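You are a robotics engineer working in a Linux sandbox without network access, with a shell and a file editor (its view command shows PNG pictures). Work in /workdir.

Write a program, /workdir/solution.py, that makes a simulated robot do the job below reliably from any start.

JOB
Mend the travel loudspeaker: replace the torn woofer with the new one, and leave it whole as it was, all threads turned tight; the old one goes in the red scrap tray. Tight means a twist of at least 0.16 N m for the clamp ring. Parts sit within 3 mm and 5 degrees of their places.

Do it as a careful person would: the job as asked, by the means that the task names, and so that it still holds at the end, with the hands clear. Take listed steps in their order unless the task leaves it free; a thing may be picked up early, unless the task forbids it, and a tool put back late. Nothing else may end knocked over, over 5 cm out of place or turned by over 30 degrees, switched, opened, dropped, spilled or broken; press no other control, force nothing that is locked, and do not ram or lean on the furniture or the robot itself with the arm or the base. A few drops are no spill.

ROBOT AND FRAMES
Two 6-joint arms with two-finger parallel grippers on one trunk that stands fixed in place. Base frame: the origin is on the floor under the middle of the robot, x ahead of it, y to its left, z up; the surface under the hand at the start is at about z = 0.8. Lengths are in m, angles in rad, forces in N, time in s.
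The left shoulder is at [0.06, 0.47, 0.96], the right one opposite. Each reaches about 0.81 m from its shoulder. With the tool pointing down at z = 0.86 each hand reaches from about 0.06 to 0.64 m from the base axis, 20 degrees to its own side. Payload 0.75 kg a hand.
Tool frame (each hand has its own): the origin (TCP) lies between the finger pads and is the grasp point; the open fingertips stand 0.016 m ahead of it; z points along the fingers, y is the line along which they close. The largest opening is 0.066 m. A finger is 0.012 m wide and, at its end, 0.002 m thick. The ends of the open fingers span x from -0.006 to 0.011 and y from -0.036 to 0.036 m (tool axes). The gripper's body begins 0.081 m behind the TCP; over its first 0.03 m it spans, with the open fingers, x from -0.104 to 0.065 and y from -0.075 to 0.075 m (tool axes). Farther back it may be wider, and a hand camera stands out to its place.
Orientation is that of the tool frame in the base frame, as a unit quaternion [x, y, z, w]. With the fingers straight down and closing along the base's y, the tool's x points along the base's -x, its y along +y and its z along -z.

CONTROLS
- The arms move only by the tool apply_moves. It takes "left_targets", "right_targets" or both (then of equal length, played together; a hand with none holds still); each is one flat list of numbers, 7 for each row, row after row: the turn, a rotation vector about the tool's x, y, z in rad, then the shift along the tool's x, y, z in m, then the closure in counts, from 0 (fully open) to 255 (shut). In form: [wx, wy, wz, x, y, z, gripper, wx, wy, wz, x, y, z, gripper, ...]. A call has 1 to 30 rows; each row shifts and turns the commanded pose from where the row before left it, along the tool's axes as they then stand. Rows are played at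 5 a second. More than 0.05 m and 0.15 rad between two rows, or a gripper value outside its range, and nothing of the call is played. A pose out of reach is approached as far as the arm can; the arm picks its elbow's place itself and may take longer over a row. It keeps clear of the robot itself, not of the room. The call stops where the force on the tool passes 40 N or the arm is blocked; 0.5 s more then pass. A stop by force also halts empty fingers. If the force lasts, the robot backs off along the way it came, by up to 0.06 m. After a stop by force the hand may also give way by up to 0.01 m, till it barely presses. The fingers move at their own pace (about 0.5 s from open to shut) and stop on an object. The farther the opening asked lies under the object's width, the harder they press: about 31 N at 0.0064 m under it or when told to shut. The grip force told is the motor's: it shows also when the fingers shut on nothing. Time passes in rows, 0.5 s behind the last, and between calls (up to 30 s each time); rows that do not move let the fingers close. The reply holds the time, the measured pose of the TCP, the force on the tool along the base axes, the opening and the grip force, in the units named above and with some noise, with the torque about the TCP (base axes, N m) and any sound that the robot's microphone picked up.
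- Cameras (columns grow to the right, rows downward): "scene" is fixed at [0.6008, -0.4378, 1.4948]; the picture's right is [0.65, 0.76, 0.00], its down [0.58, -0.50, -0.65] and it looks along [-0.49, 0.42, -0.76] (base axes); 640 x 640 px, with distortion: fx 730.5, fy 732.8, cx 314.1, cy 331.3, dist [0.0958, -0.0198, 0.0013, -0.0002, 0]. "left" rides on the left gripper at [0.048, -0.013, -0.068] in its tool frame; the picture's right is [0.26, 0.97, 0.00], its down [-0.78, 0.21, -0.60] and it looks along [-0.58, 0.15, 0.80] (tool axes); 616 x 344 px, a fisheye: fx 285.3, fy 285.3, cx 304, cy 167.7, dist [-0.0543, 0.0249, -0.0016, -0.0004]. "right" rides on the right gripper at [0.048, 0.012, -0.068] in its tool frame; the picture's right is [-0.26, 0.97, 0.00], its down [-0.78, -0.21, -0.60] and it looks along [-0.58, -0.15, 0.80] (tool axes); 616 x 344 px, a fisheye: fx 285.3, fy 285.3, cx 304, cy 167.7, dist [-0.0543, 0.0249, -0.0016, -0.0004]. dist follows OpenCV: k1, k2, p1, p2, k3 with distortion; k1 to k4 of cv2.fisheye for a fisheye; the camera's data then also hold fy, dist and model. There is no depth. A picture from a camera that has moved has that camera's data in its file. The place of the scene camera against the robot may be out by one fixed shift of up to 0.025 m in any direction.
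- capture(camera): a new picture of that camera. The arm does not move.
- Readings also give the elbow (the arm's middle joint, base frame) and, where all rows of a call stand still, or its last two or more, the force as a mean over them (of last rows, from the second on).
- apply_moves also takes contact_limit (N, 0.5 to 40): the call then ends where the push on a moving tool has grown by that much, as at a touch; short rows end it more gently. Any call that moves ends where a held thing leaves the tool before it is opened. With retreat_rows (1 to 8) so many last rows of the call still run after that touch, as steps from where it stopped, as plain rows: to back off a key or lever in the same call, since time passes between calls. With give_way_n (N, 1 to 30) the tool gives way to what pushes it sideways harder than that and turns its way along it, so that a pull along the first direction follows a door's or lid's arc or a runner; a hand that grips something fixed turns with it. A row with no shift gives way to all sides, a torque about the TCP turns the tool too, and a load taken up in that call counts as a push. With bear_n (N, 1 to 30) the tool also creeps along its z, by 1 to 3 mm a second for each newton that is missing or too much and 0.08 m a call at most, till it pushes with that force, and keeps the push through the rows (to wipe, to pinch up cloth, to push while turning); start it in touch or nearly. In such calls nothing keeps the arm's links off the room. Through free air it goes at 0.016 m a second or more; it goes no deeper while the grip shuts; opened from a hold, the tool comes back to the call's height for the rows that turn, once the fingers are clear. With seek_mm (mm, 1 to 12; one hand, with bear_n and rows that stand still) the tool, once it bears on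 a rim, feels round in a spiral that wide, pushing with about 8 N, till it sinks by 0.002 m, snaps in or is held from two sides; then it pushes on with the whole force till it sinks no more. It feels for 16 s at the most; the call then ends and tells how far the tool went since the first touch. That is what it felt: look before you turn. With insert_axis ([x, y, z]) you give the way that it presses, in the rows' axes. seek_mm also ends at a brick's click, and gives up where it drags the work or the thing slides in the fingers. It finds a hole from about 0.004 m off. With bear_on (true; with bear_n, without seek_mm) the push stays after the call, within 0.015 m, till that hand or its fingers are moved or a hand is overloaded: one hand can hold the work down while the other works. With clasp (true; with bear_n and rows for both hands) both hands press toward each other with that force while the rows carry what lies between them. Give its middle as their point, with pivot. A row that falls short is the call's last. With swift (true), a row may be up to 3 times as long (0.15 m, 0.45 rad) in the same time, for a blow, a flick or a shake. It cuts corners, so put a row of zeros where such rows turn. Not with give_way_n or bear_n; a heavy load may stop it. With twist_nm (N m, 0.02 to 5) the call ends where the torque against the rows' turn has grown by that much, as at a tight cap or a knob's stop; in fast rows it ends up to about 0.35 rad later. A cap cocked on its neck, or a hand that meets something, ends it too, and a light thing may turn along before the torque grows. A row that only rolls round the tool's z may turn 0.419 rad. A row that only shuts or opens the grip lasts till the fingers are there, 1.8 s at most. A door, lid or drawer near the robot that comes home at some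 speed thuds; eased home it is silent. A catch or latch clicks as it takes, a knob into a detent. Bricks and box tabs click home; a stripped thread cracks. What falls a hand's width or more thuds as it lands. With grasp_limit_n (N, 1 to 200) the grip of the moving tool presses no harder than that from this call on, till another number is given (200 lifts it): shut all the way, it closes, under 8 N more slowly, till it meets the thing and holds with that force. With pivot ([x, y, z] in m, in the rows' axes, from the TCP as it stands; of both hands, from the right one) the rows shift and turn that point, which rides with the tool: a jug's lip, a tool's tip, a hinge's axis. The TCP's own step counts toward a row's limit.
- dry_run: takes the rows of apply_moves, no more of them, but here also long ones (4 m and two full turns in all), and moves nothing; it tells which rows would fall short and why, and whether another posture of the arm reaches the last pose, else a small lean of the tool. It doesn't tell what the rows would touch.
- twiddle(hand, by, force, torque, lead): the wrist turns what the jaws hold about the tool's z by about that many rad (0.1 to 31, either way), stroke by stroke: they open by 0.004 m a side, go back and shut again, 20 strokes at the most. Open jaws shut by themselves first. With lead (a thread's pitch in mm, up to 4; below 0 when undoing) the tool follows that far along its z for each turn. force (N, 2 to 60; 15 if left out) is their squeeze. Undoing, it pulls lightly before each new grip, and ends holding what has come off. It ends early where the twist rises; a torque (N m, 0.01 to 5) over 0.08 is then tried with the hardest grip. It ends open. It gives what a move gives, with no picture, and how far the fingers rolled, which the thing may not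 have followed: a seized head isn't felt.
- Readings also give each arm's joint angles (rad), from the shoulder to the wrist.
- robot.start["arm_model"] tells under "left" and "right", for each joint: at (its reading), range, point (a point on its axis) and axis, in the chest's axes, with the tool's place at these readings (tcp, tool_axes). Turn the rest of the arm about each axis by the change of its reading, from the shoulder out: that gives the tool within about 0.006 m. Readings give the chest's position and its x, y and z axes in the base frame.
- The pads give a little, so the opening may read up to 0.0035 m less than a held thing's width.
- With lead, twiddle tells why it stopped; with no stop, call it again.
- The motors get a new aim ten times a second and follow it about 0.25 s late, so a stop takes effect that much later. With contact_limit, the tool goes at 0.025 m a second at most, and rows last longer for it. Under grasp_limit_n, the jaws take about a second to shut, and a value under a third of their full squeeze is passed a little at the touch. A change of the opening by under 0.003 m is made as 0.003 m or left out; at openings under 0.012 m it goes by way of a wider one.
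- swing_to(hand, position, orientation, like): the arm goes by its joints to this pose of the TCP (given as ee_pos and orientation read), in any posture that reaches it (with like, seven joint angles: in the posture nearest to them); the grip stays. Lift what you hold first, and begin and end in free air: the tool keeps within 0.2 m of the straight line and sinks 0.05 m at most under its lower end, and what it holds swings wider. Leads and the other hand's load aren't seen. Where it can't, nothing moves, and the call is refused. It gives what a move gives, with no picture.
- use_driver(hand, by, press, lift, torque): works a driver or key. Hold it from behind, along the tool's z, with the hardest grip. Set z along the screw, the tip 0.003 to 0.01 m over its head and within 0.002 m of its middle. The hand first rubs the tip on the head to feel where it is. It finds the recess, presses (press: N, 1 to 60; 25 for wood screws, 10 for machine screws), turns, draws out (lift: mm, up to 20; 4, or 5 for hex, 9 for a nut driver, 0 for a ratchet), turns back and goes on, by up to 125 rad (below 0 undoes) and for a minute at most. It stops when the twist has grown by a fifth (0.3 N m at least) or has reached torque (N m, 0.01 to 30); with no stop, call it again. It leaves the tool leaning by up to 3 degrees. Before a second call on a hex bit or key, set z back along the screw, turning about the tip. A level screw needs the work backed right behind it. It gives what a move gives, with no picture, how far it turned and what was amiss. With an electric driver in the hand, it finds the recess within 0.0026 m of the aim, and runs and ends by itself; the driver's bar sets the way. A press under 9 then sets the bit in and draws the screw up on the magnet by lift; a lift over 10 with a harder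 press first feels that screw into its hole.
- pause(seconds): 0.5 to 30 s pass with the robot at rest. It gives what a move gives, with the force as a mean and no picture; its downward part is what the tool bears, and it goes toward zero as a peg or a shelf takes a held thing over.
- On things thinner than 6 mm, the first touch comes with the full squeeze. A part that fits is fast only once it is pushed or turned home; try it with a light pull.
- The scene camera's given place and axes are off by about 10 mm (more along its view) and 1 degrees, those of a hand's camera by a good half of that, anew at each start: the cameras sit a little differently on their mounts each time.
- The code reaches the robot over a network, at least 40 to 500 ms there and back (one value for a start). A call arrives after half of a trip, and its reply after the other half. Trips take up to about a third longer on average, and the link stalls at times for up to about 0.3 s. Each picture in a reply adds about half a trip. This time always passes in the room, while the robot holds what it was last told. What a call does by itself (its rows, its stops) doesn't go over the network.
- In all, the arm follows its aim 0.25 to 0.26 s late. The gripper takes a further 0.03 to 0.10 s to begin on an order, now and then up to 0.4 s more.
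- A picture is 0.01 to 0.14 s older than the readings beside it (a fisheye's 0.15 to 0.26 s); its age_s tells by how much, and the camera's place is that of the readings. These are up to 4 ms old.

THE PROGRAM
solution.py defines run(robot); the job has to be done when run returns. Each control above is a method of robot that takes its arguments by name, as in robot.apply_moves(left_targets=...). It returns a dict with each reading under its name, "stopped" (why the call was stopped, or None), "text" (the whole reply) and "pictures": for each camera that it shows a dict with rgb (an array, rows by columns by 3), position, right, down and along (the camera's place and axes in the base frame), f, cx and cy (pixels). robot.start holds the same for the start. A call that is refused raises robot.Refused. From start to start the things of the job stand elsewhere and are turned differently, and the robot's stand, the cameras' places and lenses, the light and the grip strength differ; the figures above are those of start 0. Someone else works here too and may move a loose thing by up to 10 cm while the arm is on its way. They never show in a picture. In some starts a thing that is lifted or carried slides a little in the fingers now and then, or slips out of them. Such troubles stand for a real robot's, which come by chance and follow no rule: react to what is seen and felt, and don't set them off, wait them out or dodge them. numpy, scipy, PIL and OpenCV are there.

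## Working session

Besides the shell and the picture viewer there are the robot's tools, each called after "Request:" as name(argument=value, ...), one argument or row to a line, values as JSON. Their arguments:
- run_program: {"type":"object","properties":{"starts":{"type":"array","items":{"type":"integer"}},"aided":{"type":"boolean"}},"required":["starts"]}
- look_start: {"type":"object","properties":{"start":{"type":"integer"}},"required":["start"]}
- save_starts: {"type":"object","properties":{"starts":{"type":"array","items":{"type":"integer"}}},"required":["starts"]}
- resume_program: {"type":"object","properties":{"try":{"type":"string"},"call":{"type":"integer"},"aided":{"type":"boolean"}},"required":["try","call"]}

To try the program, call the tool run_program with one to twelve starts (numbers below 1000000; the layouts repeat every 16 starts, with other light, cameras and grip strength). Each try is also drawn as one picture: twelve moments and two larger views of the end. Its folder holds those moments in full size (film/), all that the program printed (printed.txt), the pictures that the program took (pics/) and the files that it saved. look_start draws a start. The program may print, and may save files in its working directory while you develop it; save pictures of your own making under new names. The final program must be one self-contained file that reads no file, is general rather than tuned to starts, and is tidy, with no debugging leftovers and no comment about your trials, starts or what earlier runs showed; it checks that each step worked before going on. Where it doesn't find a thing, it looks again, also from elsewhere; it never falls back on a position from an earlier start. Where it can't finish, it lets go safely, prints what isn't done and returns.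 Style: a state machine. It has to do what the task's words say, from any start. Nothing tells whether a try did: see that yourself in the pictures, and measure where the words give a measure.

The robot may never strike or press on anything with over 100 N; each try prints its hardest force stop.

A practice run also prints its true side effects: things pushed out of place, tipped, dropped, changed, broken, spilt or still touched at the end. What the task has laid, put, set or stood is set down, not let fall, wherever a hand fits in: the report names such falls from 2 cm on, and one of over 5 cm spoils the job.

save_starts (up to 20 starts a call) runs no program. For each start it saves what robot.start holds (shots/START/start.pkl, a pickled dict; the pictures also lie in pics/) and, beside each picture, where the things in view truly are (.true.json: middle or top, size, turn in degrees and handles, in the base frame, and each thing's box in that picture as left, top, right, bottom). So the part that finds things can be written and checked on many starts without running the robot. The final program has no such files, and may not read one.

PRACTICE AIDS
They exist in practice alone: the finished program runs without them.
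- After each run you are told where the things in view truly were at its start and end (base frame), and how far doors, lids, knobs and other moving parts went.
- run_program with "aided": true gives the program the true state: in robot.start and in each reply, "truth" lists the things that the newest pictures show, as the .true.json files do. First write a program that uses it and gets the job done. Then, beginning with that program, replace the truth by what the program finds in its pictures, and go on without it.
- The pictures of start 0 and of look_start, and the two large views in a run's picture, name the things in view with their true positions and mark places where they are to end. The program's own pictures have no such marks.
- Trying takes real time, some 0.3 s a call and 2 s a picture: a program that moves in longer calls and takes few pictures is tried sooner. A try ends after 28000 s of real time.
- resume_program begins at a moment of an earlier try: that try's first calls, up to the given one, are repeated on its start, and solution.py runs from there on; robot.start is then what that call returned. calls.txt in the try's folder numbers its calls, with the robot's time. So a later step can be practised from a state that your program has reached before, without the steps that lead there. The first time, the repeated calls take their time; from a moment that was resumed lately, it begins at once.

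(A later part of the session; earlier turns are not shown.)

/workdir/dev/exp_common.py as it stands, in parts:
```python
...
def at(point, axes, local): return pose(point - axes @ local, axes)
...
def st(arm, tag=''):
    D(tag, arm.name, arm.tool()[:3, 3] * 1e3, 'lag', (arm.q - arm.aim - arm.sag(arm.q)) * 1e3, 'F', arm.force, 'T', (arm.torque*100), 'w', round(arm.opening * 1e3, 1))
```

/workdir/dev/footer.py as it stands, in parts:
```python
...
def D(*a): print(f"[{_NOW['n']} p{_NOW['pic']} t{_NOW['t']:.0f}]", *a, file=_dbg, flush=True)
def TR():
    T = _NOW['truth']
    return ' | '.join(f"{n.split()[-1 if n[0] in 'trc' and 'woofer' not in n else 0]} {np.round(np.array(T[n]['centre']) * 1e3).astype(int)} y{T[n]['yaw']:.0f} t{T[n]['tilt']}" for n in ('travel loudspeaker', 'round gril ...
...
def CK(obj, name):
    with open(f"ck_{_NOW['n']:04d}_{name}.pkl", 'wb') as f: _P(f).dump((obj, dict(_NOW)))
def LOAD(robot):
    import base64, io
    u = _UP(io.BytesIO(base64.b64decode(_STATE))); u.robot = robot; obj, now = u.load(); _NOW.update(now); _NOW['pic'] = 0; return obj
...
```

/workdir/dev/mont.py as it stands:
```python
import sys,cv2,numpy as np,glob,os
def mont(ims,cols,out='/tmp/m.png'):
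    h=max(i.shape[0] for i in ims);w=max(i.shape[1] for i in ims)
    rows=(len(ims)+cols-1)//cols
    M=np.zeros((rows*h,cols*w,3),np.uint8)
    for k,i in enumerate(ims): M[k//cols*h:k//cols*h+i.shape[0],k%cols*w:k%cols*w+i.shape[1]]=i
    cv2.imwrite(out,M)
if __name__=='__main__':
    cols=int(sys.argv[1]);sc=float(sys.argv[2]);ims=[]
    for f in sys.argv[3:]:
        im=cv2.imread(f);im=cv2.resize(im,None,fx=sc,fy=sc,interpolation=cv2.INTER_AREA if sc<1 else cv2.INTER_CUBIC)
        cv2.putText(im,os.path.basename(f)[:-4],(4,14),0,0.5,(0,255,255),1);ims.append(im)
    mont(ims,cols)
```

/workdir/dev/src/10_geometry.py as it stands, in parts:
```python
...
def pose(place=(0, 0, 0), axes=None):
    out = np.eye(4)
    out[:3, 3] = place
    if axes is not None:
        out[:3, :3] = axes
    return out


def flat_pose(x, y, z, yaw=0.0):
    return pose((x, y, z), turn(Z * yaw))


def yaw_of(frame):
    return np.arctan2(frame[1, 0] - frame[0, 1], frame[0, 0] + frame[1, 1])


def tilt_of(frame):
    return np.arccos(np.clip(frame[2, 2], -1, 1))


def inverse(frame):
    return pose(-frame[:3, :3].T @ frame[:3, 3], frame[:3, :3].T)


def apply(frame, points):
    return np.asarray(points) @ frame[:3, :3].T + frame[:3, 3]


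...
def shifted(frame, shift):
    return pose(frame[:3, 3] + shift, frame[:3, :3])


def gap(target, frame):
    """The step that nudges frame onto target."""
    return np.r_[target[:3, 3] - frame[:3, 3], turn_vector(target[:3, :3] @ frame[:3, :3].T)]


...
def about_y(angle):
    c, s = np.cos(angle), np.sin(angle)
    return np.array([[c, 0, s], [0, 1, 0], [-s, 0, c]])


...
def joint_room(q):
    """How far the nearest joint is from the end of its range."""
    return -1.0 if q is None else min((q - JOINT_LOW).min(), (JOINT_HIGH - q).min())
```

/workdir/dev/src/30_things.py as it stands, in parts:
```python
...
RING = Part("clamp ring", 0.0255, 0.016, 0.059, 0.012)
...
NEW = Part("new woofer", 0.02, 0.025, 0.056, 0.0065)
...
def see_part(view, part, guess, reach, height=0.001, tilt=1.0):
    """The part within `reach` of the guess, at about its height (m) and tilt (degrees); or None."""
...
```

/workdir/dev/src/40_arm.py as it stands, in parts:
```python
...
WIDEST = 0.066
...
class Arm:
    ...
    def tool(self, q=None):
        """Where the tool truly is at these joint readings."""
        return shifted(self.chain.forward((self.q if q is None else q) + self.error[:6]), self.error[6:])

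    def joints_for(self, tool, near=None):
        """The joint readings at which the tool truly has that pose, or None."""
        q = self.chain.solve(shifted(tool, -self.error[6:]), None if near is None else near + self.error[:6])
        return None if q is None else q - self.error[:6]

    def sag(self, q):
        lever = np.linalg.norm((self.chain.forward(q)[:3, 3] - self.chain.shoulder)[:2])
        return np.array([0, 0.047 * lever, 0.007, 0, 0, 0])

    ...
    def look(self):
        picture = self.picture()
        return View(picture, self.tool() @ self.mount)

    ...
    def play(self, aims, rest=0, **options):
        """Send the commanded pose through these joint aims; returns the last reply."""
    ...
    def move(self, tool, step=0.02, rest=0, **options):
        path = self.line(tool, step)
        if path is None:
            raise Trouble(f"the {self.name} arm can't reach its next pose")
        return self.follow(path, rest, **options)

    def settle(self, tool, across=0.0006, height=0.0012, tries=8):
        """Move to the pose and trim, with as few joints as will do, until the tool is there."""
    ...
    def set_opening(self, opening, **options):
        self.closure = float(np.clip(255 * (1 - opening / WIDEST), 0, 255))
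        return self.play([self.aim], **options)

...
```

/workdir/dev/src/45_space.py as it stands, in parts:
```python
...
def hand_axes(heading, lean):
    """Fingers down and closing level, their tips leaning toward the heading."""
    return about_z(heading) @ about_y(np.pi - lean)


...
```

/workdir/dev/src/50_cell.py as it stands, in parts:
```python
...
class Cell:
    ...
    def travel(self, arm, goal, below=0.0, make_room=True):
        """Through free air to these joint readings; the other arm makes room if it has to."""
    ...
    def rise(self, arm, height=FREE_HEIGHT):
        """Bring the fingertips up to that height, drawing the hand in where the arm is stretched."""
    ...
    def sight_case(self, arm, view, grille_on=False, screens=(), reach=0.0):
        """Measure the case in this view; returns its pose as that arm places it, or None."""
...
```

```bash
cd /workdir; cat dev/src/40_arm.py dev/src/45_space.py
```

```text
# ---------------------------------------------------------------- the arms

FRICTION_BAND = np.array([2.5, 18.5, 4.5, 2.5, 4.5, 3.0]) * 1e-3   # how far a joint trails its aim
LEAST_STEP = np.array([1.5, 3.0, 2.0, 2.0, 2.0, 6.0]) * 1e-3
STIFFNESS = np.array([130.0, 150.0, 370.0, 40.0, 95.0, 40.0])      # N m per rad
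WIDEST = 0.066


class Trouble(Exception):
    """A step did not work; the job goes on from what is then seen."""


class Arm:
    """One arm: its readings, the error of those readings, and moves that allow for joint friction."""

    def __init__(self, robot, name, start):
        self.robot, self.name = robot, name
        self.side = 1 if name == "left" else -1
        self.signs = np.array([-self.side, 1, 1, -self.side, 1, -self.side])
        shoulder = np.array(start["arm_model"][name]["point"][1]) @ np.array(start["chest axes"])
        self.chain = Chain(shoulder + start["chest position"])
        self.error = np.zeros(9)        # joint offsets, then a shift of the whole arm
        self.other = None
        self.closure = 0.0
        self.read(start)
        self.aim = self.q.copy()
        self.stated_mount = inverse(self.chain.forward(self.q)) @ View(start["pictures"][name]).frame
        self.mount = self.stated_mount

    def read(self, reply):
        self.q = np.delete(reply[self.name + "_joint angles"], 2) * self.signs
        self.refine(pose(reply[self.name + "_ee_pos"], Rotation.from_quat(reply[self.name + "_orientation"]).as_matrix()))
        self.opening = reply[self.name + "_grip_width"]
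        self.force = np.array(reply[self.name + "_force"])
        self.torque = np.array(reply[self.name + "_ft_torque"])

    def refine(self, read_tool):
        """The stated tool pose is steadier than the stated joint angles."""
        weight = np.array([1, 1, 1, 0.2, 0.2, 0.2])
        rows = self.chain.jacobian(self.q) * weight[:, None]
        miss = gap(read_tool, self.chain.forward(self.q)) * weight
        self.q = self.q + np.linalg.solve(rows.T @ rows + 1e-4 * np.eye(6), rows.T @ miss)

    def tool(self, q=None):
        """Where the tool truly is at these joint readings."""
        return shifted(self.chain.forward((self.q if q is None else q) + self.error[:6]), self.error[6:])

    def joints_for(self, tool, near=None):
        """The joint readings at which the tool truly has that pose, or None."""
        q = self.chain.solve(shifted(tool, -self.error[6:]), None if near is None else near + self.error[:6])
        return None if q is None else q - self.error[:6]

    def sag(self, q):
        lever = np.linalg.norm((self.chain.forward(q)[:3, 3] - self.chain.shoulder)[:2])
        return np.array([0, 0.047 * lever, 0.007, 0, 0, 0])

    def picture(self):
        picture = self.robot.capture(camera=self.name)["pictures"][self.name]
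        self.refine(View(picture).frame @ inverse(self.stated_mount))
        return picture

    def look(self):
        picture = self.picture()
        return View(picture, self.tool() @ self.mount)

    def command(self, method, **arguments):
        reply = getattr(self.robot, method)(**arguments)
        self.read(reply)
        self.other.read(reply)
        return reply

    def relax(self):
        """Command the pose at which the arm is at rest where it stands."""
        aim = self.q - self.sag(self.q)
        if joint_room(aim) < 0.02:
            aim = np.clip(aim, JOINT_LOW + 0.02, JOINT_HIGH - 0.02)
        tool = self.chain.forward(aim)
        self.command("swing_to", hand=self.name, position=tool[:3, 3].tolist(),
                     orientation=Rotation.from_matrix(tool[:3, :3]).as_quat().tolist(),
                     like=np.insert(aim * self.signs, 2, 0.0).tolist())
        self.aim = aim

    def play(self, aims, rest=0, **options):
        """Send the commanded pose through these joint aims; returns the last reply."""
        aims = list(aims) + [aims[-1]] * rest
        rows, last, ends = [], self.aim, []
        for aim in aims:
            step = gap(self.chain.forward(aim), self.chain.forward(last))
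            count = int(max(np.linalg.norm(step[:3]) / 0.045, abs(aim - last).max() / 0.14, np.linalg.norm(step[3:]) / 0.14)) + 1
            if np.allclose(aim[:5], last[:5], rtol=0, atol=1e-9):
                count = int(abs(aim[5] - last[5]) / 0.3) + 1
            ends += list(np.linspace(last, aim, count + 1)[1:])
            last = aim
        for first, second in zip([self.aim] + ends, ends):
            step = inverse(self.chain.forward(first)) @ self.chain.forward(second)
            rows.append([*turn_vector(step[:3, :3]), *step[:3, 3], self.closure])
        for index in range(0, len(rows), 30):
            targets = {self.name + "_targets": np.ravel(rows[index:index + 30]).tolist()}
            reply = self.command("apply_moves", **targets, **options)
            self.aim = ends[index:index + 30][-1]
            if reply["stopped"] or "out of reach" in reply["text"]:
                self.aim = self.q.copy()
                break
        return reply

    def follow(self, path, rest=0, **options):
        """Take the joints along the path, each aimed ahead by the band in which friction holds it."""
        lead, last, aims = np.zeros(6), self.q, []
        for q in path:
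            moves = abs(q - last) > LEAST_STEP
            lead, last = np.where(moves, np.sign(q - last) * FRICTION_BAND, lead), np.where(moves, q, last)
            if not aims and len(path) > 1:
                aims.append(self.q + lead - self.sag(self.q))
            aims.append(q + lead - self.sag(q))
        return self.play(aims, rest, **options)

    def line(self, tool, step=0.02, start=None):
        """Joint readings along a straight way to that pose, or None where the arm can't follow it."""
        q = self.q if start is None else start
        first = self.tool(q)
        way = gap(tool, first)
        count = int(max(np.linalg.norm(way[:3]) / step, np.linalg.norm(way[3:]) / 0.12)) + 1
        path = []
        for share in np.linspace(0, 1, count + 1)[1:]:
            q = self.joints_for(nudge(first, way * share), q)
            if joint_room(q) < 0.02:
                return None
            path.append(q)
        return path

    def move(self, tool, step=0.02, rest=0, **options):
        path = self.line(tool, step)
        if path is None:
            raise Trouble(f"the {self.name} arm can't reach its next pose")
        return self.follow(path, rest, **options)

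    def settle(self, tool, across=0.0006, height=0.0012, tries=8):
        """Move to the pose and trim, with as few joints as will do, until the tool is there."""
        self.move(tool, rest=1)
        allowed = np.r_[across, across, height, np.radians([0.8, 0.8, 1.5])]
        lead, last = np.zeros(6), np.zeros(6)
        for _ in range(tries):
            miss = gap(tool, self.tool()) / allowed
            if max(np.hypot(*miss[:2]), abs(miss[2]), np.hypot(*miss[3:5]), abs(miss[5])) < 1:
                return True
            step = self.trim(self.chain.jacobian(self.q + self.error[:6]) / allowed[:, None], miss)
            lead = np.where(step * last > 0, lead + 0.6 * step, 0.8 * np.sign(step) * FRICTION_BAND)
            self.play([self.q + step + lead - self.sag(self.q)], rest=1)
            last = step
        return False

    @staticmethod
    def trim(rows, miss):
        """The joint step that best makes up the miss, given that each joint it moves adds its own scatter."""
        def outcome(used):
            step = np.zeros(6)
            step[used] = np.linalg.lstsq(rows[:, used], miss, rcond=None)[0]
            return ((rows @ step - miss) ** 2).sum() + 0.4 * ((rows * LEAST_STEP)[:, used] ** 2).sum(), step
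        choices = grid(*[[False, True]] * 6)[1:]
        return min(map(outcome, choices), key=lambda found: found[0])[1]

    def set_opening(self, opening, **options):
        self.closure = float(np.clip(255 * (1 - opening / WIDEST), 0, 255))
        return self.play([self.aim], **options)

    def load_aim(self, force, point=None):
        """The change of the joint aims that makes the held tool push with that force."""
        return self.chain.jacobian(self.q + self.error[:6], point)[:3].T @ force / STIFFNESS


# ---------------------------------------------------------------- room for the hands

def hand_balls(opening, camera):
    """Balls (x, y, z, radius) that cover the hand, in the tool frame; the fingertips' come last."""
    half = opening / 2
    body = [(0, -0.05, -0.105, 0.032), (0, 0, -0.105, 0.036), (0, 0.05, -0.105, 0.032), (0, 0, -0.155, 0.04),
            (0, 0, -0.205, 0.042), (-0.075, 0, -0.12, 0.038), (camera[0] + 0.006, camera[1], camera[2] - 0.008, 0.018)]
    finger = [(0.002, 0.016, -0.058, 0.027), (0.002, 0.009, -0.027, 0.016), (0.003, 0.004, -0.006, 0.009),
              (0.0037, 0.001, 0.011, 0.005)]
    return np.array(body + [(x, side * (half + y), z, r) for x, y, z, r in finger for side in (-1, 1)])


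def arm_balls(arm, q, opening):
    tool, points, _ = arm.chain.links(q + arm.error[:6])
    balls = hand_balls(opening, arm.mount[:3, 3])
    links = np.r_[np.linspace(points[1], points[2], 5), np.linspace(points[2], points[3], 6)[1:-1]]
    centres = np.r_[links, apply(tool, balls[:, :3])] + arm.error[6:]
    return np.c_[centres, np.r_[np.full(len(links), 0.045), balls[:, 3]]]


def ball_gap(first, second):
    """The least gap between two sets of balls; either may be a stack of sets."""
    offsets = first[..., :, None, :] - second[..., None, :, :]
    radii = first[..., :, None, 3] + second[..., None, :, 3]
    return (np.linalg.norm(offsets[..., :3], axis=-1) - radii).min((-1, -2))


def block_gap(balls, frame, low, high):
    """The least gap between the balls and a box with the corners low and high in that frame."""
    local = apply(inverse(frame), balls[:, :3])
    return (np.linalg.norm(local - np.clip(local, low, high), axis=1) - balls[:, 3]).min()


def hand_axes(heading, lean):
    """Fingers down and closing level, their tips leaning toward the heading."""
    return about_z(heading) @ about_y(np.pi - lean)


def posture_ok(q, margin=0.1):
    return joint_room(q) > margin and q[2] > 0.196 + 0.3 and q[4] > 0.3 and abs(q[3]) < 1.5
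```

```bash
cd /workdir; cat dev/src/50_cell.py; cat dev/footer.py dev/exp_common.py dev/build.sh dev/lab.py
```

```text
# ---------------------------------------------------------------- the two arms at the bench

PARKED = np.array([0.0, -0.35, 2.0, 0.0, 1.3, 0.0])
FREE_HEIGHT = TABLE + 0.085         # above everything on the near part of the bench
TIP = np.array([0.0037, 0.0, 0.016])
ERROR_SPREAD = np.r_[np.radians([2.5, 1.0, 1.5, 3.5, 3.5, 3.0]), 0.004, 0.004, 0.003]


class Cell:
    """Both arms, and one Kalman filter over their reading errors and the case's place."""

    def __init__(self, robot):
        self.robot = robot
        self.left, self.right = self.arms = [Arm(robot, name, robot.start) for name in ("left", "right")]
        self.left.other, self.right.other = self.right, self.left
        self.case = None
        self.doubt = np.diag(np.r_[ERROR_SPREAD, ERROR_SPREAD, 0.02, 0.02, 0.05] ** 2)

    def case_may_have_moved(self, distance=0.02):
        self.doubt[18:, 18:] += np.diag([distance, distance, distance * 8]) ** 2

    def learn(self, arm, seen):
        """Take in a sighting of the case; returns the case's pose as that arm now places it."""
        in_tool = inverse(arm.tool()) @ seen.frame
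        first = 9 * self.arms.index(arm)
        rows = np.zeros((6, 21))
        rows[:, first:first + 6] = -arm.chain.jacobian(arm.q + arm.error[:6], seen.frame[:3, 3])
        rows[:3, first + 6:first + 9] = -np.eye(3)
        rows[[0, 1, 5], [18, 19, 20]] = 1
        noise = seen.covariance + np.diag(spread(0.0005, 0.0005, 0.2, 0.25) ** 2)
        self.doubt[first:first + 9, first:first + 9] += np.diag((0.03 * ERROR_SPREAD) ** 2)
        miss = gap(seen.frame, self.case)
        if miss @ np.linalg.solve(rows @ self.doubt @ rows.T + noise, miss) > 30:
            self.case_may_have_moved(0.05)
        total = rows @ self.doubt @ rows.T + noise
        if miss @ np.linalg.solve(total, miss) < 40:
            gain = self.doubt @ rows.T @ np.linalg.inv(total)
            change = gain @ miss
            self.doubt = self.doubt - gain @ rows @ self.doubt
            self.left.error, self.right.error = self.left.error + change[:9], self.right.error + change[9:18]
            self.case = nudge(self.case, np.array([*change[18:20], 0, 0, 0, change[20]]))
        return arm.tool() @ in_tool

    def route(self, arm, goal, below=0.0):
        """A way through the joints that stays as high as its ends; `below` is what hangs under the hand."""
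        def lowest(q):
            balls = arm_balls(arm, q, arm.opening)
            return (balls[:, 2] - balls[:, 3]).min()

        way = gap(arm.tool(goal), arm.tool())
        count = int(max(abs(goal - arm.q).max() / 0.11, np.linalg.norm(way[:3]) / 0.03)) + 1
        floor = min(lowest(arm.q), lowest(goal), FREE_HEIGHT + below)
        path = np.linspace(arm.q, goal, count + 1)[1:]
        for q in path[:-1]:
            for _ in range(3):
                q[1] -= max(0.0, floor - lowest(q)) / 0.4
        return list(path)

    def arms_gap(self, arm, path):
        other = arm_balls(arm.other, arm.other.q, arm.other.opening)
        return ball_gap(np.array([arm_balls(arm, q, arm.opening) for q in path]), other).min()

    def travel(self, arm, goal, below=0.0, make_room=True):
        """Through free air to these joint readings; the other arm makes room if it has to."""
        path = self.route(arm, goal, below)
        if self.arms_gap(arm, path) < (0.03 if make_room else 0.0):
            if not make_room:
                raise Trouble("the hands are in each other's way")
            self.park(arm.other)
        reply = arm.follow(path, rest=1)
        if reply["stopped"] or abs(arm.q - goal).max() > 0.12:
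            raise Trouble(f"the {arm.name} arm did not get through: {reply['stopped']}")

    def rise(self, arm, height=FREE_HEIGHT):
        """Bring the fingertips up to that height, drawing the hand in where the arm is stretched."""
        tool = arm.tool()
        missing = height - apply(tool, TIP)[2]
        inward = unit((arm.chain.shoulder - tool[:3, 3]) * [1, 1, 0])
        for share in (0, 0.25, 0.5, 1) if missing > 0.004 else ():
            path = arm.line(shifted(tool, (Z + inward * share) * missing))
            if path is not None and path[-1][2] > 0.196 + 0.2 * (share < 1):
                arm.follow(path)
                return

    def park(self, arm):
        goal = np.r_[PARKED[:5], np.clip(arm.q[5], -1.5, 1.5)]
        if abs(arm.q - goal).max() > 0.1:
            self.rise(arm)
            drawn_in = np.r_[arm.q[0], goal[1:]]
            ways = [self.route(arm, goal), self.route(arm, drawn_in) + list(np.linspace(drawn_in, goal, 10)[1:])]
            arm.follow(max(ways, key=lambda way: min(self.arms_gap(arm, way), 0.03)))

    def viewpoints(self, arm, point, distance):
        """Joint readings at which the camera sees the point between the fingertips, with how steeply."""
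        camera = arm.mount[:3, 3]
        sight = unit(TIP + X * 0.008 - camera)
        for heading, lean in grid(np.radians(np.arange(0, 360, 20)), np.radians([-35, -20, -5, 10, 25, 40])):
            axes = hand_axes(heading, lean)
            q = arm.joints_for(pose(point - axes @ (camera + sight * distance), axes))
            if posture_ok(q, 0.15):
                balls = arm_balls(arm, q, WIDEST)
                if (balls[:, 2] - balls[:, 3]).min() > FREE_HEIGHT:
                    yield q, np.arccos(-(axes @ sight)[2])

    def go_and_look(self, arm, point, distance, unlike=()):
        """Look at the point from nearby, from a posture that differs from those in `unlike`."""
        def cost(choice):
            q, slant = choice
            same = sum(max(0.0, 1 - np.linalg.norm((q - used) * [1, 1, 1, 1.2, 1.2, 0.6])) for used in unlike)
            return slant ** 2 + 0.25 * abs(q - arm.q).max() + 0.1 * abs(q[3]) + 3 * same

        for farther in (1.0, 1.25, 1.6, 2.0):
            choices = list(self.viewpoints(arm, point, distance * farther))
            if choices:
                self.rise(arm)
                self.travel(arm, min(choices, key=cost)[0])
                return arm.look()
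        return None

    def sight_case(self, arm, view, grille_on=False, screens=(), reach=0.0):
        """Measure the case in this view; returns its pose as that arm places it, or None."""
        start, deviation = self.case, spread(0.004, 0.003, 1.0, 3)
        if reach:
            start, deviation = search_case(view, start, reach, min(reach, 0.024), 8 * reach, screens), spread(0.01, 0.01, 4, 6)
        seen = fit_outline(view, start, case_outline(screens), deviation)
        if not seen or seen.support < 45 or seen.share < 0.4:
            return None
        grille = see_grille(view, seen.frame @ pose(Z * GRILLE.seat), 0.012) if grille_on else None
        if grille:
            foot = grille.frame @ pose(-Z * GRILLE.seat)
            foot = foot @ flat_pose(0, 0, 0, yaw_of(inverse(foot) @ seen.frame))
            tilt = np.degrees(np.sqrt(grille.covariance[3, 3] + grille.covariance[4, 4]))
            firm = fit_outline(view, foot, case_outline(screens), spread(0.0003, 0.0003, tilt, 3), (3.5, 2.5))
            if firm and firm.support > 0.8 * seen.support:
                seen = firm
        return self.learn(arm, seen)


# ---- development logging only
import pickle as _pickle, time as _time, traceback as _tb
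np.set_printoptions(precision=1, suppress=True, linewidth=220)
_U = np.array([1e3, 1e3, 1e3, 57.3, 57.3, 57.3])
_dbg = open('dbg.txt', 'w'); _LOG = []; _NOW = {'truth': {}, 'n': 0, 'pic': 0, 't': 0}
def D(*a): print(f"[{_NOW['n']} p{_NOW['pic']} t{_NOW['t']:.0f}]", *a, file=_dbg, flush=True)
def TR():
    T = _NOW['truth']
    return ' | '.join(f"{n.split()[-1 if n[0] in 'trc' and 'woofer' not in n else 0]} {np.round(np.array(T[n]['centre']) * 1e3).astype(int)} y{T[n]['yaw']:.0f} t{T[n]['tilt']}" for n in ('travel loudspeaker', 'round grille', 'clamp ring', 'torn woofer', 'new woofer') if n in T)
class _Proxy:
    def __init__(s, r): s.r = r; s.start = r.start; s.Refused = r.Refused; s.note(r.start)
    def note(s, rep):
        if rep.get('truth'): _NOW['truth'] = {t['name']: t for t in rep['truth'] if 'centre' in t}
    def __getattr__(s, m):
        def call(**k):
            rep = getattr(s.r, m)(**k); _NOW['n'] += 1; s.note(rep); _NOW['t'] = rep.get('t', _NOW['t'])
            if m == 'capture': _NOW['pic'] += 1
            small = {a: b for a, b in rep.items() if a != 'pictures'}
            small['pictures'] = {c: {a: b for a, b in p.items() if a != 'rgb'} for c, p in rep.get('pictures', {}).items()}
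            _LOG.append((m, k, small))
            odd = [l for l in rep['text'].split('\n') if not l.startswith(('left_', 'right_', 'chest', 't:', 'taken')) and 'joints allow' not in l]
            odd = [l for l in odd if not l.startswith('stops so far')]
            if odd: D('  >>', m, odd)
            return rep
        return call
_VIEWS = []
_look = Arm.look
def _look2(s):
    v = _look(s); _VIEWS.append((_NOW['pic'], s.name, v.frame, s.tool(), s.opening, _NOW['truth'])); return v
Arm.look = _look2
_learn = Cell.learn
def _learn2(s, arm, seen):
    m = gap(seen.frame, s.case); r = _learn(s, arm, seen)
    D('learn', arm.name, seen.support, round(seen.share, 2), 'miss', m * _U, 'rest', gap(r, s.case) * _U, 'case', s.case[:2, 3] * 1e3, round(np.degrees(yaw_of(s.case)), 1), 'err', np.degrees(arm.error[:6]), arm.error[6:] * 1e3); return r
Cell.learn = _learn2
_settle = Arm.settle
def _settle2(s, tool, *a, **k):
    n = _NOW['n']; r = _settle(s, tool, *a, **k); D('settle', s.name, _NOW['n'] - n, r, gap(s.tool(), tool) * _U); return r
Arm.settle = _settle2
class _P(_pickle.Pickler):
    def persistent_id(s, o):
        if isinstance(o, _Proxy): return 'robot'
        if isinstance(o, type) and globals().get(o.__name__) is o and o.__module__ == __name__: return o.__name__
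class _UP(_pickle.Unpickler):
    def persistent_load(s, k): return s.robot if k == 'robot' else globals()[k]
def CK(obj, name):
    with open(f"ck_{_NOW['n']:04d}_{name}.pkl", 'wb') as f: _P(f).dump((obj, dict(_NOW)))
def LOAD(robot):
    import base64, io
    u = _UP(io.BytesIO(base64.b64decode(_STATE))); u.robot = robot; obj, now = u.load(); _NOW.update(now); _NOW['pic'] = 0; return obj
_run = run
def run(robot):
    try: _run(_Proxy(robot))
    except Exception: D(_tb.format_exc()); raise
    finally: _pickle.dump((_LOG, _VIEWS), open('log.pkl', 'wb'))


PAD = np.array([0.003, 0.0, 0.007])
def survey(c):
    c.case = find_case(View(c.robot.start['pictures']['scene'])).frame
    c.case = flat_pose(*c.case[:2, 3], TABLE, yaw_of(c.case))
    for arm in c.arms:
        views = []; used = []; pics = [c.robot.start['pictures'][arm.name]]
        for d in (0.22, 0.19, 0.17):
            c.go_and_look(arm, apply(c.case, CASE_MIDDLE + Z * 0.04), d, used); used.append(arm.q.copy())
            pics.append(arm.picture())
            if len(used) == 1:
                arm.mount = find_mount(pics, arm.stated_mount, arm.opening); D('mount', gap(arm.mount, arm.stated_mount) * _U)
            v = View(pics[-1], arm.tool() @ arm.mount)
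            r = c.sight_case(arm, v, True, reach=0.045 if len(used) == 1 else 0.015)
            if r is None: D('not seen')
def at(point, axes, local): return pose(point - axes @ local, axes)
def plan_pull(c, puller):
    holder = puller.other; top = apply(c.case, Z * 0.054); spot = apply(c.case, [0.046, 0.002, CASE_TOP]); A = []; B = []
    for heading, lean in grid(np.radians(np.arange(0, 360, 15)), np.radians([-60, -45, -30, -15, 0, 15, 30, 45, 60])):
        axes = hand_axes(heading, lean)
        q = puller.joints_for(at(top, axes, PAD))
        if abs(lean) < 0.8 and posture_ok(q) and posture_ok(puller.joints_for(at(top + Z * 0.04, axes, PAD))):
            A.append((axes, arm_balls(puller, q, WIDEST), lean ** 2 + 0.1 * abs(q[3]), heading, lean))
        q = holder.joints_for(at(spot, axes, TIP))
        if posture_ok(q) and posture_ok(holder.joints_for(at(spot + Z * 0.04, axes, TIP))):
            b = arm_balls(holder, q, 0.0)
            if (b[:, 2] - b[:, 3]).min() > TABLE + 0.03 and block_gap(b[:-4], c.case, [-.035, -.031, 0], [.097, .031, .042]) > 0.002:
                B.append((axes, b, 0.5 * lean ** 2 + 0.1 * abs(q[3]), heading, lean))
    G = np.array([ball_gap(a[1], np.array([b[1] for b in B])) for a in A])
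    cost = np.array([a[2] for a in A])[:, None] + np.array([b[2] for b in B]) + 60 * np.clip(0.022 - G, 0, None)
    i, j = np.unravel_index(cost.argmin(), cost.shape); D('plan', np.degrees(A[i][3:]), np.degrees(B[j][3:]), G[i, j] * 1e3, len(A), len(B))
    return A[i][0], B[j][0]
def st(arm, tag=''):
    D(tag, arm.name, arm.tool()[:3, 3] * 1e3, 'lag', (arm.q - arm.aim - arm.sag(arm.q)) * 1e3, 'F', arm.force, 'T', (arm.torque*100), 'w', round(arm.opening * 1e3, 1))
#!/bin/bash
# build.sh -> final (no footer);  build.sh dbg -> with footer;  build.sh dev/eN.py -> experiment + footer;  CK=file.pkl embeds a checkpoint
cd /workdir
if [ -z "$1" ]; then cat dev/src/*.py > solution.py
elif [ "$1" = dbg ]; then cat dev/src/*.py dev/footer.py > solution.py
else cat dev/src/*.py "$@" dev/footer.py > solution.py; fi
if [ -n "$CK" ]; then echo "_STATE = '$(base64 -w0 $CK)'" >> solution.py; fi
python3 -m py_compile solution.py
# dev helpers for offline work: exec(open('dev/lab.py').read())
import pickle,glob,time,sys,json,os
for _f in sorted(glob.glob('/workdir/dev/src/*.py')): exec(compile(open(_f).read(),_f,'exec'))
sys.path.insert(0,'/workdir/dev')
from mont import mont
np.set_printoptions(precision=2,suppress=True,linewidth=200)
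U=np.array([1e3,1e3,1e3,57.3,57.3,57.3])
def shot(s):
    st=pickle.load(open(f'/workdir/shots/{s}/start.pkl','rb'));d={}
    for c in ['scene','left','right']:
        for t in json.load(open(f'/workdir/shots/{s}/pics/000_{c}.true.json'))['things']: d.setdefault(t['name'],t)
    return st,d
def true_case(d):
    t=d['travel loudspeaker'];return flat_pose(*t['centre'][:2],.8,np.radians(t['yaw']))@pose(-CASE_MIDDLE)
def bgr(v): return np.ascontiguousarray(v.rgb[...,::-1].astype(np.uint8))
def load_run(name):
    """views of a run: list of dict(view, arm, tool, opening, truth, file)"""
    d=glob.glob(f'/workdir/runs/{name}*')[0]
    LOG,V=pickle.load(open(d+'/log.pkl','rb'))
    caps=[(k['camera'],r['pictures'][k['camera']]) for m,k,r in LOG if m=='capture']
    files=sorted(glob.glob(d+'/pics/*.png'),key=lambda f:(int(os.path.basename(f).split('_')[0]),f))[-len(caps):]
    out=[]
    for pic,name,frame,tool,opening,truth in V:
        p=dict(caps[pic-1][1]);p['rgb']=cv2.imread(files[pic-1])[...,::-1]
        out.append(dict(view=View(p,frame),arm=name,tool=tool,opening=opening,truth=truth,file=os.path.basename(files[pic-1])[:-4],pic=pic))
    return out
def rectify(v,frame,half=0.032,res=0.0001,img=None):
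    a=span(half,res);g=grid(a,a);P=apply(frame,np.c_[g[:,1],-g[:,0],0*g[:,0]]);px=v.pixels(P).reshape(len(a),len(a),2).astype(np.float32)
    return cv2.remap(bgr(v) if img is None else img,px[...,0],px[...,1],cv2.INTER_CUBIC)
```

```bash
cd /workdir; for f in dev/e8.py dev/e10.py dev/e11.py dev/show.sh dev/brief.sh dev/mont.py /tmp/t.py /tmp/o.py; do echo "--- $f"; cat $f; done; ls runs/013_start12 runs/013_start12/pics | head -60; dev/show.sh 013 | head -60
```

```text
--- dev/e8.py
def run(robot):
    c = Cell(robot); c.left.relax(); c.right.relax(); survey(c); P, H = c.left, c.right
    a, b = plan_pull(c, P)
    c.travel(H, H.joints_for(at(apply(c.case, [0.041, 0.002, 0.09]), b, TIP)))
    S = c.sight_case(H, H.look(), True)
    H.set_opening(0.0)
    H.settle(at(apply(S, [0.041, 0.002, CASE_TOP + 0.008]), b, TIP), 0.001, 0.002); st(H)
    H.move(at(apply(S, [0.041, 0.002, CASE_TOP - 0.001]), b, TIP)); st(H)
    H.play([H.aim + H.load_aim(-Z * 16)], rest=2); st(H, 'press')
    c.travel(P, P.joints_for(at(apply(c.case, Z * 0.09), a, PAD)), make_room=False)
    S = c.sight_case(P, P.look(), True)
    P.move(at(apply(S, Z * 0.072), a, PAD), rest=1)
    S = c.sight_case(P, P.look(), True)
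    P.settle(at(apply(S, Z * 0.054), a, PAD)); P.look()
    P.set_opening(0.0); st(P, 'shut'); P.look(); T0 = P.tool(); CK(c, 'gripped')
    for i in range(1, 14):
        P.follow([P.joints_for(shifted(T0, Z * 0.003 * i), P.q)], rest=1); st(P, 'pull'); D(H.force); P.look(); D(TR())
        if P.tool()[2, 3] > T0[2, 3] + 0.022: break
    P.move(shifted(T0, Z * 0.04)); P.look()
    c.rise(H); c.park(H)
    spot = np.array([0.45, 0.04, TABLE + 0.012])
    P.move(at(spot + Z * 0.085, a, PAD)); P.move(at(spot + Z * 0.01, a, PAD), rest=1); P.look(); D(TR())
    P.move(at(spot - Z * 0.008, a, PAD), step=0.004, contact_limit=4); st(P, 'down'); P.look(); D(TR())
    P.set_opening(WIDEST); c.rise(P); P.relax(); P.look(); D(TR())
    for hd in (-1.0, 0.5):
        for h in (0.11, 0.075):
            c.travel(P, P.joints_for(at(apply(c.case, Z * h), hand_axes(hd, 0), TIP)))
            c.sight_case(P, P.look())
    D(TR()); CK(c, 'open')
--- dev/e10.py
J6 = np.eye(6)[5]
def run(robot):
    c = LOAD(robot); P = c.left
    q = P.joints_for(at(apply(c.case, Z * 0.07), hand_axes(-1.0, 0), Z * 0.016)); q[5] = 2.85
    axes = hand_axes(yaw_of(P.tool(q) @ pose(axes=about_y(np.pi))), 0)
    c.travel(P, q); tip = 0.0455
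    for stroke in range(5):
        S = c.sight_case(P, P.look()); D(TR())
        if S is None: S = c.case
        S = flat_pose(*S[:3, 3], yaw_of(S))
        P.settle(at(apply(S, Z * tip), axes, Z * 0.016 + X * 0.001))
        P.set_opening(0.0); st(P, 'shut')
        P.play([P.q - P.sag(P.q) + P.load_aim(-Z * (13 if stroke == 0 else 9))], rest=1); st(P, 'press')
        n = 3 if stroke < 3 else 6
        for i in range(n):
            P.play([P.aim - J6 * 5.7 / n], rest=1); st(P, 'roll')
            if stroke >= 3: P.look(); D(TR())
        P.play([P.q - P.sag(P.q)], rest=1); st(P); CK(c, 'turned')
        if stroke == 4: break
        P.set_opening(WIDEST)
        P.play([P.aim + J6 * 5.7]); tip = min(tip + 0.0014, 0.05)
    P.move(shifted(P.tool(), Z * 0.004), rest=2); st(P, 'lift'); P.look(); D(TR())
    P.move(shifted(P.tool(), Z * 0.02), rest=2); st(P, 'lift'); P.look(); D(TR()); CK(c, 'lifted')
--- dev/e11.py
def run(robot):
    c = LOAD(robot); P = c.left; tr = P.trim
    def trim(rows, miss):
        s = tr(rows, miss); D('   miss', miss, 'step', s * 1e3, 'lag', (P.q - P.aim - P.sag(P.q)) * 1e3); return s
    P.trim = trim
    T = P.tool(); axes = T[:3, :3]; tip = Z * 0.016
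    spot = np.array([0.46, 0.125, TABLE])
    P.move(at(spot + Z * 0.07, axes, tip)); P.move(at(spot + Z * 0.012, axes, tip), rest=1); P.look(); D(TR())
    P.move(at(spot - Z * 0.006, axes, tip), step=0.004, contact_limit=4); st(P, 'down'); P.look(); D(TR())
    P.set_opening(WIDEST); c.rise(P); P.relax(); P.look(); D(TR())
    for hd, lean, h in ((1.0, 0.6, 0.07), (-1.0, 0, 0.08)):
        c.travel(P, P.joints_for(at(apply(c.case, Z * h), hand_axes(hd + (lean > 0) * 1.2, -lean), TIP)))
        S = c.sight_case(P, P.look())
    axes = hand_axes(-1.0, 0); pad = np.array([0.003, 0, 0.016])
    P.settle(at(apply(S, Z * 0.064), axes, pad)); S = c.sight_case(P, P.look())
    P.settle(at(apply(S, Z * 0.0505), axes, pad)); P.look()
    P.set_opening(0.0); st(P, 'shut'); P.look(); D(TR()); T0 = P.tool()
    for dz in (0.005, 0.015, 0.04):
        P.move(shifted(T0, Z * dz), step=0.005, rest=1); st(P, 'up'); P.look(); D(TR())
    robot.capture(camera='scene')
    spot = np.array([0.34, 0.14, TABLE + 0.004])
    P.move(at(spot + Z * 0.085, axes, pad)); P.look(); P.move(at(spot + Z * 0.03, axes, pad), rest=1); P.look(); D(TR())
    P.move(at(spot + Z * 0.01, axes, pad), step=0.004, contact_limit=4); st(P, 'down'); P.look(); D(TR())
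    P.set_opening(0.052); c.rise(P); P.set_opening(WIDEST); P.relax(); P.look(); D(TR())
    for hd, lean, h in ((1.0, 0.6, 0.06), (-1.0, 0, 0.06), (1.5, 0, 0.06)):
        c.travel(P, P.joints_for(at(apply(c.case, Z * h), hand_axes(hd + (lean > 0) * 1.2, -lean), TIP)))
        S = c.sight_case(P, P.look())
    c.rise(P)
    for hd, lean, h in ((1.0, 0.6, 0.05), (-1.0, 0, 0.05)):
        c.travel(P, P.joints_for(at(np.array([0.248, 0.019, TABLE + h]), hand_axes(hd + (lean > 0) * 1.2, -lean), TIP))); P.look()
    del P.trim; CK(c, 'empty')
--- dev/show.sh
#!/bin/bash
# show.sh run [from] : compact dbg.txt
sed 's/  */ /g; s/\[ /[/g; s/ \]/]/g' /workdir/runs/$1*/dbg.txt | cut -c1-${W:-210} | tail -n +${2:-1}
--- dev/brief.sh
#!/bin/bash
W=600 /workdir/dev/show.sh $1 $2 | sed "s/| grille[^|]*//; s/| torn.*//; s/lag \[[^]]*\]//; s/loudspeaker/L/; s/ p[0-9]* t[0-9]*//; s/ rest .*//" | tr '\n' '~' | sed 's/~\[[0-9]*\] L / L /g' | tr '~' '\n' | cut -c1-${C:-220}
--- dev/mont.py
import sys,cv2,numpy as np,glob,os
def mont(ims,cols,out='/tmp/m.png'):
    h=max(i.shape[0] for i in ims);w=max(i.shape[1] for i in ims)
    rows=(len(ims)+cols-1)//cols
    M=np.zeros((rows*h,cols*w,3),np.uint8)
    for k,i in enumerate(ims): M[k//cols*h:k//cols*h+i.shape[0],k%cols*w:k%cols*w+i.shape[1]]=i
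    cv2.imwrite(out,M)
if __name__=='__main__':
    cols=int(sys.argv[1]);sc=float(sys.argv[2]);ims=[]
    for f in sys.argv[3:]:
        im=cv2.imread(f);im=cv2.resize(im,None,fx=sc,fy=sc,interpolation=cv2.INTER_AREA if sc<1 else cv2.INTER_CUBIC)
        cv2.putText(im,os.path.basename(f)[:-4],(4,14),0,0.5,(0,255,255),1);ims.append(im)
    mont(ims,cols)
--- /tmp/t.py
exec(open('dev/lab.py').read())
N={'grille':(GRILLE,'round grille'),'ring':(RING,'clamp ring'),'torn':(TORN,'torn woofer'),'new':(NEW,'new woofer'),'tray':(TRAY,'scrap tray')}
R=load_run('013')+load_run('012')[::3]
off=np.array([-.001,-.0045,0])
for key,(part,name) in N.items():
    print(key)
    for r in R:
        T=r['truth'].get(name)
        if not T: continue
        c=np.array(T['centre'])+off+Z*part.height/2;v=r['view']
        if not v.shows(v.pixels(c),15) or np.linalg.norm(c-v.frame[:3,3])>.25: continue
        t=time.time();s=see_part(v,part,pose(c+[.02,-.015,0]),.05,.002,3);t=time.time()-t
        print(' ',r['file'][:3],'None' if s is None else f"{s.support} {s.share:.2f} {np.round((s.frame[:3,3]-c)*1e3,1)} t{np.degrees(tilt_of(s.frame)):.1f}",end=';')
    print(round(t,2))
--- /tmp/o.py
exec(open('dev/lab.py').read())
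ims=[]
xs=np.arange(.1,.75,.002);ys=np.arange(-.45,.45,.002);G=grid(xs,ys);P=np.c_[G,np.full(len(G),.8)]
for n in ('005_start13','005_start15','009'):
    R=load_run(n)[:6];best=np.zeros((len(P),3))
    for r in R:
        v=r['view'];px=v.pixels(P);ok=v.shows(px)&(np.linalg.norm(P-v.frame[:3,3],axis=1)<.5)
        c=np.stack([sample(ch,px) for ch in v.smooth],1)*ok[:,None]
        m=c.min(1)>best.min(1);best[m]=c[m]
    im=best.reshape(len(xs),len(ys),3)[::-1,::-1]
    a=np.uint8(np.clip(im[...,::-1]*220,0,255)).copy();ims.append(a)
    g=im.min(2);b=np.uint8(np.dstack([g>.6,g>.7,g>.8])*255);ims.append(b)
mont([ims[i] for i in (0,2,4,1,3,5)],3)
runs/013_start12:
calls.txt
ck_0249_empty.pkl
dbg.txt
film
film.png
log.pkl
pics
printed.txt
solution.py

runs/013_start12/pics:
229_left.json
229_left.png
232_left.json
232_left.png
235_left.json
235_left.png
239_left.json
239_left.png
243_left.json
243_left.png
245_left.json
245_left.png
250_left.json
250_left.png
253_left.json
253_left.png
256_left.json
256_left.png
258_left.json
258_left.png
260_left.json
260_left.png
262_left.json
262_left.png
263_scene.json
263_scene.png
265_left.json
265_left.png
267_left.json
267_left.png
269_left.json
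269_left.png
274_left.json
274_left.png
277_left.json
277_left.png
279_left.json
279_left.png
281_left.json
281_left.png
286_left.json
286_left.png
288_left.json
288_left.png
[198 p1 t264] loudspeaker [352 -11 824] y-76 t0 | grille [452 42 810] y-83 t0 | ring [462 128 819] y100 t0 | torn [344 18 843] y-76 t0 | new [248 19 812] y157 t0
[199 p1 t265] >> apply_moves ["stopped in row 3 (left hand): the force on the tool changed by as much as was asked; the commanded pose now lies on the row's line, as far along as the tool got"]
[199 p1 t265] down left [464.3 122.9 823.6] lag [0. -24.7 -7. 0. 0. 0.] F [3.9 -2.6 0.4] T [5. 4. 0.] w 49.1
[200 p2 t265] loudspeaker [352 -11 824] y-76 t0 | grille [452 42 810] y-83 t0 | ring [462 129 814] y100 t1 | torn [344 18 843] y-76 t0 | new [248 19 812] y157 t0
[204 p3 t269] loudspeaker [352 -11 824] y-76 t0 | grille [452 42 810] y-83 t0 | ring [463 128 808] y100 t0 | torn [344 18 843] y-76 t0 | new [248 19 812] y157 t0
[207 p4 t281] learn left 146 0.95 miss [0.4 0.7 0.1 0.2 -0.5 0.6] rest [0.1 0.2 0.2 0.1 -0.5 0.3] case [342.5 14.3] -77.6 err [-1.3 0.2 -0.5 1.1 -1.7 2.6] [-0.5 -0.7 0.7]
[209 p5 t287] learn left 149 0.76 miss [0.3 -1.1 -0. 0.2 -0.4 0.4] rest [0.1 -0.4 -0. 0.3 -0.3 0.3] case [342.5 14.] -77.5 err [-1.2 0.3 -0.5 1.1 -1.5 2.7] [-0.5 -0.5 0.8]
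[210 p5 t289] miss [-1.8 0.9 -1.3 0.3 0.1 0.1] step [0. 0. 4.3 -3.1 0. 0.] lag [4. -19.6 -7.7 -0.8 3.8 3.3]
[211 p5 t290] miss [-1.2 1.1 -1. 0.5 0.1 0.1] step [0. 0. 3.7 0. 0. 0.] lag [-0.1 -1.1 -4.8 3.4 -2.9 0.3]
[212 p5 t291] miss [-1.4 0.4 -0.6 0.3 0. 0.1] step [0. 0. 2.4 -2.7 0. 0.] lag [0.3 1.6 -10.6 0.7 2.3 0.1]
[213 p5 t292] settle left 4 True [0.3 -0.1 0.4 -0.3 0.1 0.]
[214 p6 t292] learn left 125 0.65 miss [0. -0.7 -0.1 0.1 -0.3 0.2] rest [0.1 -0.2 -0.1 0.1 -0.3 0.2] case [342.5 14.] -77.5 err [-1.2 0.3 -0.6 1. -1.4 2.8] [-0.4 -0.5 0.9]
[215 p6 t293] miss [-3.6 -0.1 -0.1 0.3 0.3 0.1] step [0. 0. 0. -9.3 5.4 0.] lag [2.8 -19.5 -3.3 -0.7 -2. 4.9]
[216 p6 t294] settle left 2 True [-0.3 0.2 -0.3 -0.1 0.4 0.1]
[218 p7 t296] shut left [344. 11.4 866.1] lag [0.5 2. -1.9 1.6 -0.7 -1.8] F [0.7 1.5 0.2] T [1. 3. 1.] w 38.4
[219 p8 t296] loudspeaker [351 -11 824] y-76 t0 | grille [452 42 810] y-83 t0 | ring [463 128 808] y100 t0 | torn [343 18 844] y-77 t1 | new [248 19 812] y157 t0
[220 p8 t297] up left [344.9 10.3 871.6] lag [1.8 21.9 -2.9 0.7 -1.2 4.2] F [-0.9 1.3 -2.9] T [-14. -1. 2.] w 38.4
[221 p9 t297] loudspeaker [351 -11 824] y-76 t0 | grille [452 42 810] y-83 t0 | ring [463 128 808] y100 t0 | torn [344 17 849] y-77 t1 | new [248 19 812] y157 t0
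[222 p9 t299] up left [343.2 11.6 876.3] lag [0. 26.8 6.5 1.9 -5.5 2.] F [0.9 -0.1 -3.2] T [-12. -5. -3.] w 38.4
[223 p10 t299] loudspeaker [351 -11 824] y-76 t0 | grille [452 42 810] y-83 t0 | ring [463 128 808] y100 t0 | torn [343 19 854] y-77 t1 | new [248 19 812] y157 t0
[224 p10 t301] up left [342.5 12.7 900.4] lag [0.3 26. 11.3 0.8 -3.2 1.3] F [-0.5 1. -3.1] T [-8. -8. 1.] w 38.4
[225 p11 t301] loudspeaker [351 -11 824] y-76 t0 | grille [452 42 810] y-83 t0 | ring [463 128 808] y100 t0 | torn [342 20 878] y-77 t1 | new [248 19 812] y157 t0
[230 p14 t306] loudspeaker [351 -11 824] y-76 t0 | grille [452 42 810] y-83 t0 | ring [463 128 808] y100 t0 | torn [340 143 828] y-77 t1 | new [248 19 812] y157 t0
[231 p14 t308] >> apply_moves ["stopped in row 7 (left hand): the force on the tool changed by as much as was asked; the commanded pose now lies on the row's line, as far along as the tool got"]
[231 p14 t308] down left [342.9 136.8 839.6] lag [0. -20.2 -7. 0. 0. 0.] F [-2. 2.3 -1.1] T [-8. -10. -1.] w 38.4
[232 p15 t308] loudspeaker [351 -11 824] y-76 t0 | grille [452 42 810] y-83 t0 | ring [463 128 808] y100 t0 | torn [340 144 817] y-77 t1 | new [248 19 812] y157 t0
[237 p16 t313] loudspeaker [351 -11 824] y-76 t0 | grille [452 42 810] y-83 t0 | ring [463 128 808] y100 t0 | torn [340 144 816] y-77 t0 | new [248 19 812] y157 t0
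[239 p17 t319] learn left 121 0.9 miss [0.2 1.3 -0.1 0.3 -0.4 0.4] rest [0. 0.4 0.2 0.1 -0.4 0.3] case [342.1 13.8] -77.3 err [-1.3 0.4 -0.7 1.1 -1.5 2.6] [-0.4 -0.2 0.8]
[241 p18 t326] learn left 117 0.62 miss [-0.3 -1.3 0.1 0.1 -0.4 0.1] rest [0. -0.4 0. 0.2 -0.3 0.1] case [342.1 13.6] -77.3 err [-1.3 0.4 -0.7 1.1 -1.4 2.6] [-0.4 -0. 0.9]
[243 p19 t332] learn left 60 1.02 miss [0.6 0.6 -0.3 -0. -0.1 0.1] rest [0.1 0.1 -0.1 -0. -0.1 0.1] case [342.1 13.7] -77.3 err [-1.3 0.4 -0.7 1. -1.4 2.7] [-0.4 -0.1 0.9]
```

View /workdir/start0/pics/000_scene.png

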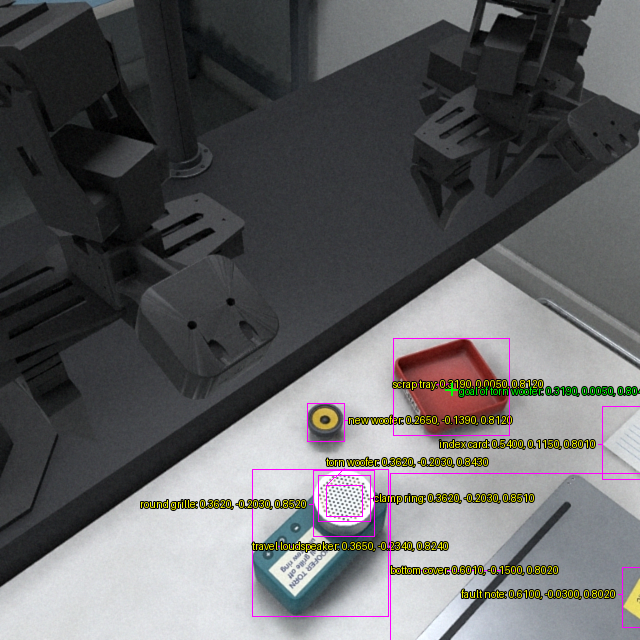

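```bash
cd /workdir; cat > dev/e12.py <<'EOF'
J6 = np.eye(6)[5]
def level(f): return flat_pose(*f[:3, 3], yaw_of(f))
def pick(c, P, part, guess, axes, pad):
    c.travel(P, P.joints_for(at(guess + Z * 0.03, axes, pad)))
    s = see_part(P.look(), part, pose(guess), 0.03, 0.002, 2); D('see', s.frame[:3, 3] * 1e3, s.share)
    P.move(at(s.frame[:3, 3] + Z * 0.008, axes, pad), rest=1)
    s = see_part(P.look(), part, s.frame, 0.01, 0.002, 2); D('see', s.frame[:3, 3] * 1e3, s.share)
    P.settle(at(s.frame[:3, 3] - Z * part.grip, axes, pad), 0.001)
    P.set_opening(0.0); st(P, 'shut'); held = inverse(P.tool()) @ s.frame; D('held', held[:3, 3] * 1e3)
    P.move(shifted(P.tool(), Z * 0.08), rest=1)
    s = see_part(P.look(), part, P.tool() @ held, 0.006, 0.002, 3); held = inverse(P.tool()) @ s.frame; D('held', held[:3, 3] * 1e3, np.degrees(tilt_of(s.frame)), s.share)
    return held
def run(robot):
    c = LOAD(robot); P = c.left
    axes = hand_axes(-1.0, 0); pad = np.array([0.003, 0, 0.016])
    held = pick(c, P, NEW, np.array([0.248, 0.015, 0.825]), axes, pad)
    c.travel(P, P.joints_for(at(apply(c.case, Z * 0.085), axes, held[:3, 3])), 0.02)
    for h in (0.077,):
        v = P.look(); S = c.sight_case(P, v, screens=[(P.tool() @ held, 0.022, -0.026, 0.001)]); D(TR())
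        s = see_part(v, NEW, P.tool() @ held, 0.006, 0.002, 3); held = inverse(P.tool()) @ s.frame; D('held', held[:3, 3] * 1e3, np.degrees(tilt_of(s.frame)), s.share)
        P.settle(at(apply(S, Z * h), axes, held[:3, 3]), 0.001)
    S = c.sight_case(P, P.look(), screens=[(P.tool() @ held, 0.022, -0.026, 0.001)]); S = level(S)
    P.settle(at(apply(S, Z * 0.0585), axes, held[:3, 3])); st(P); P.look(); D(TR())
    P.move(at(apply(S, Z * 0.053), axes, held[:3, 3]), step=0.003, rest=1); st(P, 'down'); P.look(); D(TR())
    P.play([P.q - P.sag(P.q)], rest=1); P.set_opening(WIDEST); st(P, 'open'); v = P.look(); D(TR())
    S = c.sight_case(P, v); s = see_part(v, NEW, S @ pose(Z * NEW.seat), 0.006, 0.002, 3); D('in case', gap(s.frame, S) * _U)
    c.rise(P); v = P.look(); S = c.sight_case(P, v); s = see_part(v, NEW, S @ pose(Z * NEW.seat), 0.006, 0.002, 3); D('in case', gap(s.frame, S) * _U)
    q = P.joints_for(at(apply(c.case, Z * 0.07), hand_axes(-1.0, 0), Z * 0.016)); q[5] = -2.7
    axes = hand_axes(yaw_of(P.tool(q) @ pose(axes=about_y(np.pi))), 0)
    q = P.joints_for(at(np.array([0.463, 0.125, 0.9]), axes, pad), q); D('q', q)
    pad = np.array([0.001, 0, 0.016])
    if joint_room(q) < 0.05:
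        q[5] = -2.7; axes2 = hand_axes(yaw_of(P.tool(q) @ pose(axes=about_y(np.pi))), 0)
    else: axes2 = axes
    c.travel(P, q)
    held = pick(c, P, RING, np.array([0.463, 0.125, 0.816]), axes2, pad)
    c.travel(P, P.joints_for(at(apply(c.case, Z * 0.082), axes, held[:3, 3]), P.q), 0.005)
    v = P.look(); S = c.sight_case(P, v, screens=[(P.tool() @ held, 0.027, -0.017, 0.001)]); D(TR())
    s = see_part(v, RING, P.tool() @ held, 0.006, 0.002, 3); held = inverse(P.tool()) @ s.frame; D('held', held[:3, 3] * 1e3, np.degrees(tilt_of(s.frame)), s.share)
    P.settle(at(apply(level(S), Z * 0.0755), axes, held[:3, 3])); P.look(); D(TR())
    c.held, c.axes, c.S = held, axes, level(S); CK(c, 'ring_over')
EOF
CK=runs/013_start12/ck_0249_empty.pkl dev/build.sh dev/exp_common.py dev/e12.py; tail -3 runs/013_start12/calls.txt | cut -c1-150
```

```text
247 344.0 s capture
248 350.3 s apply_moves
249 350.4 s capture
```

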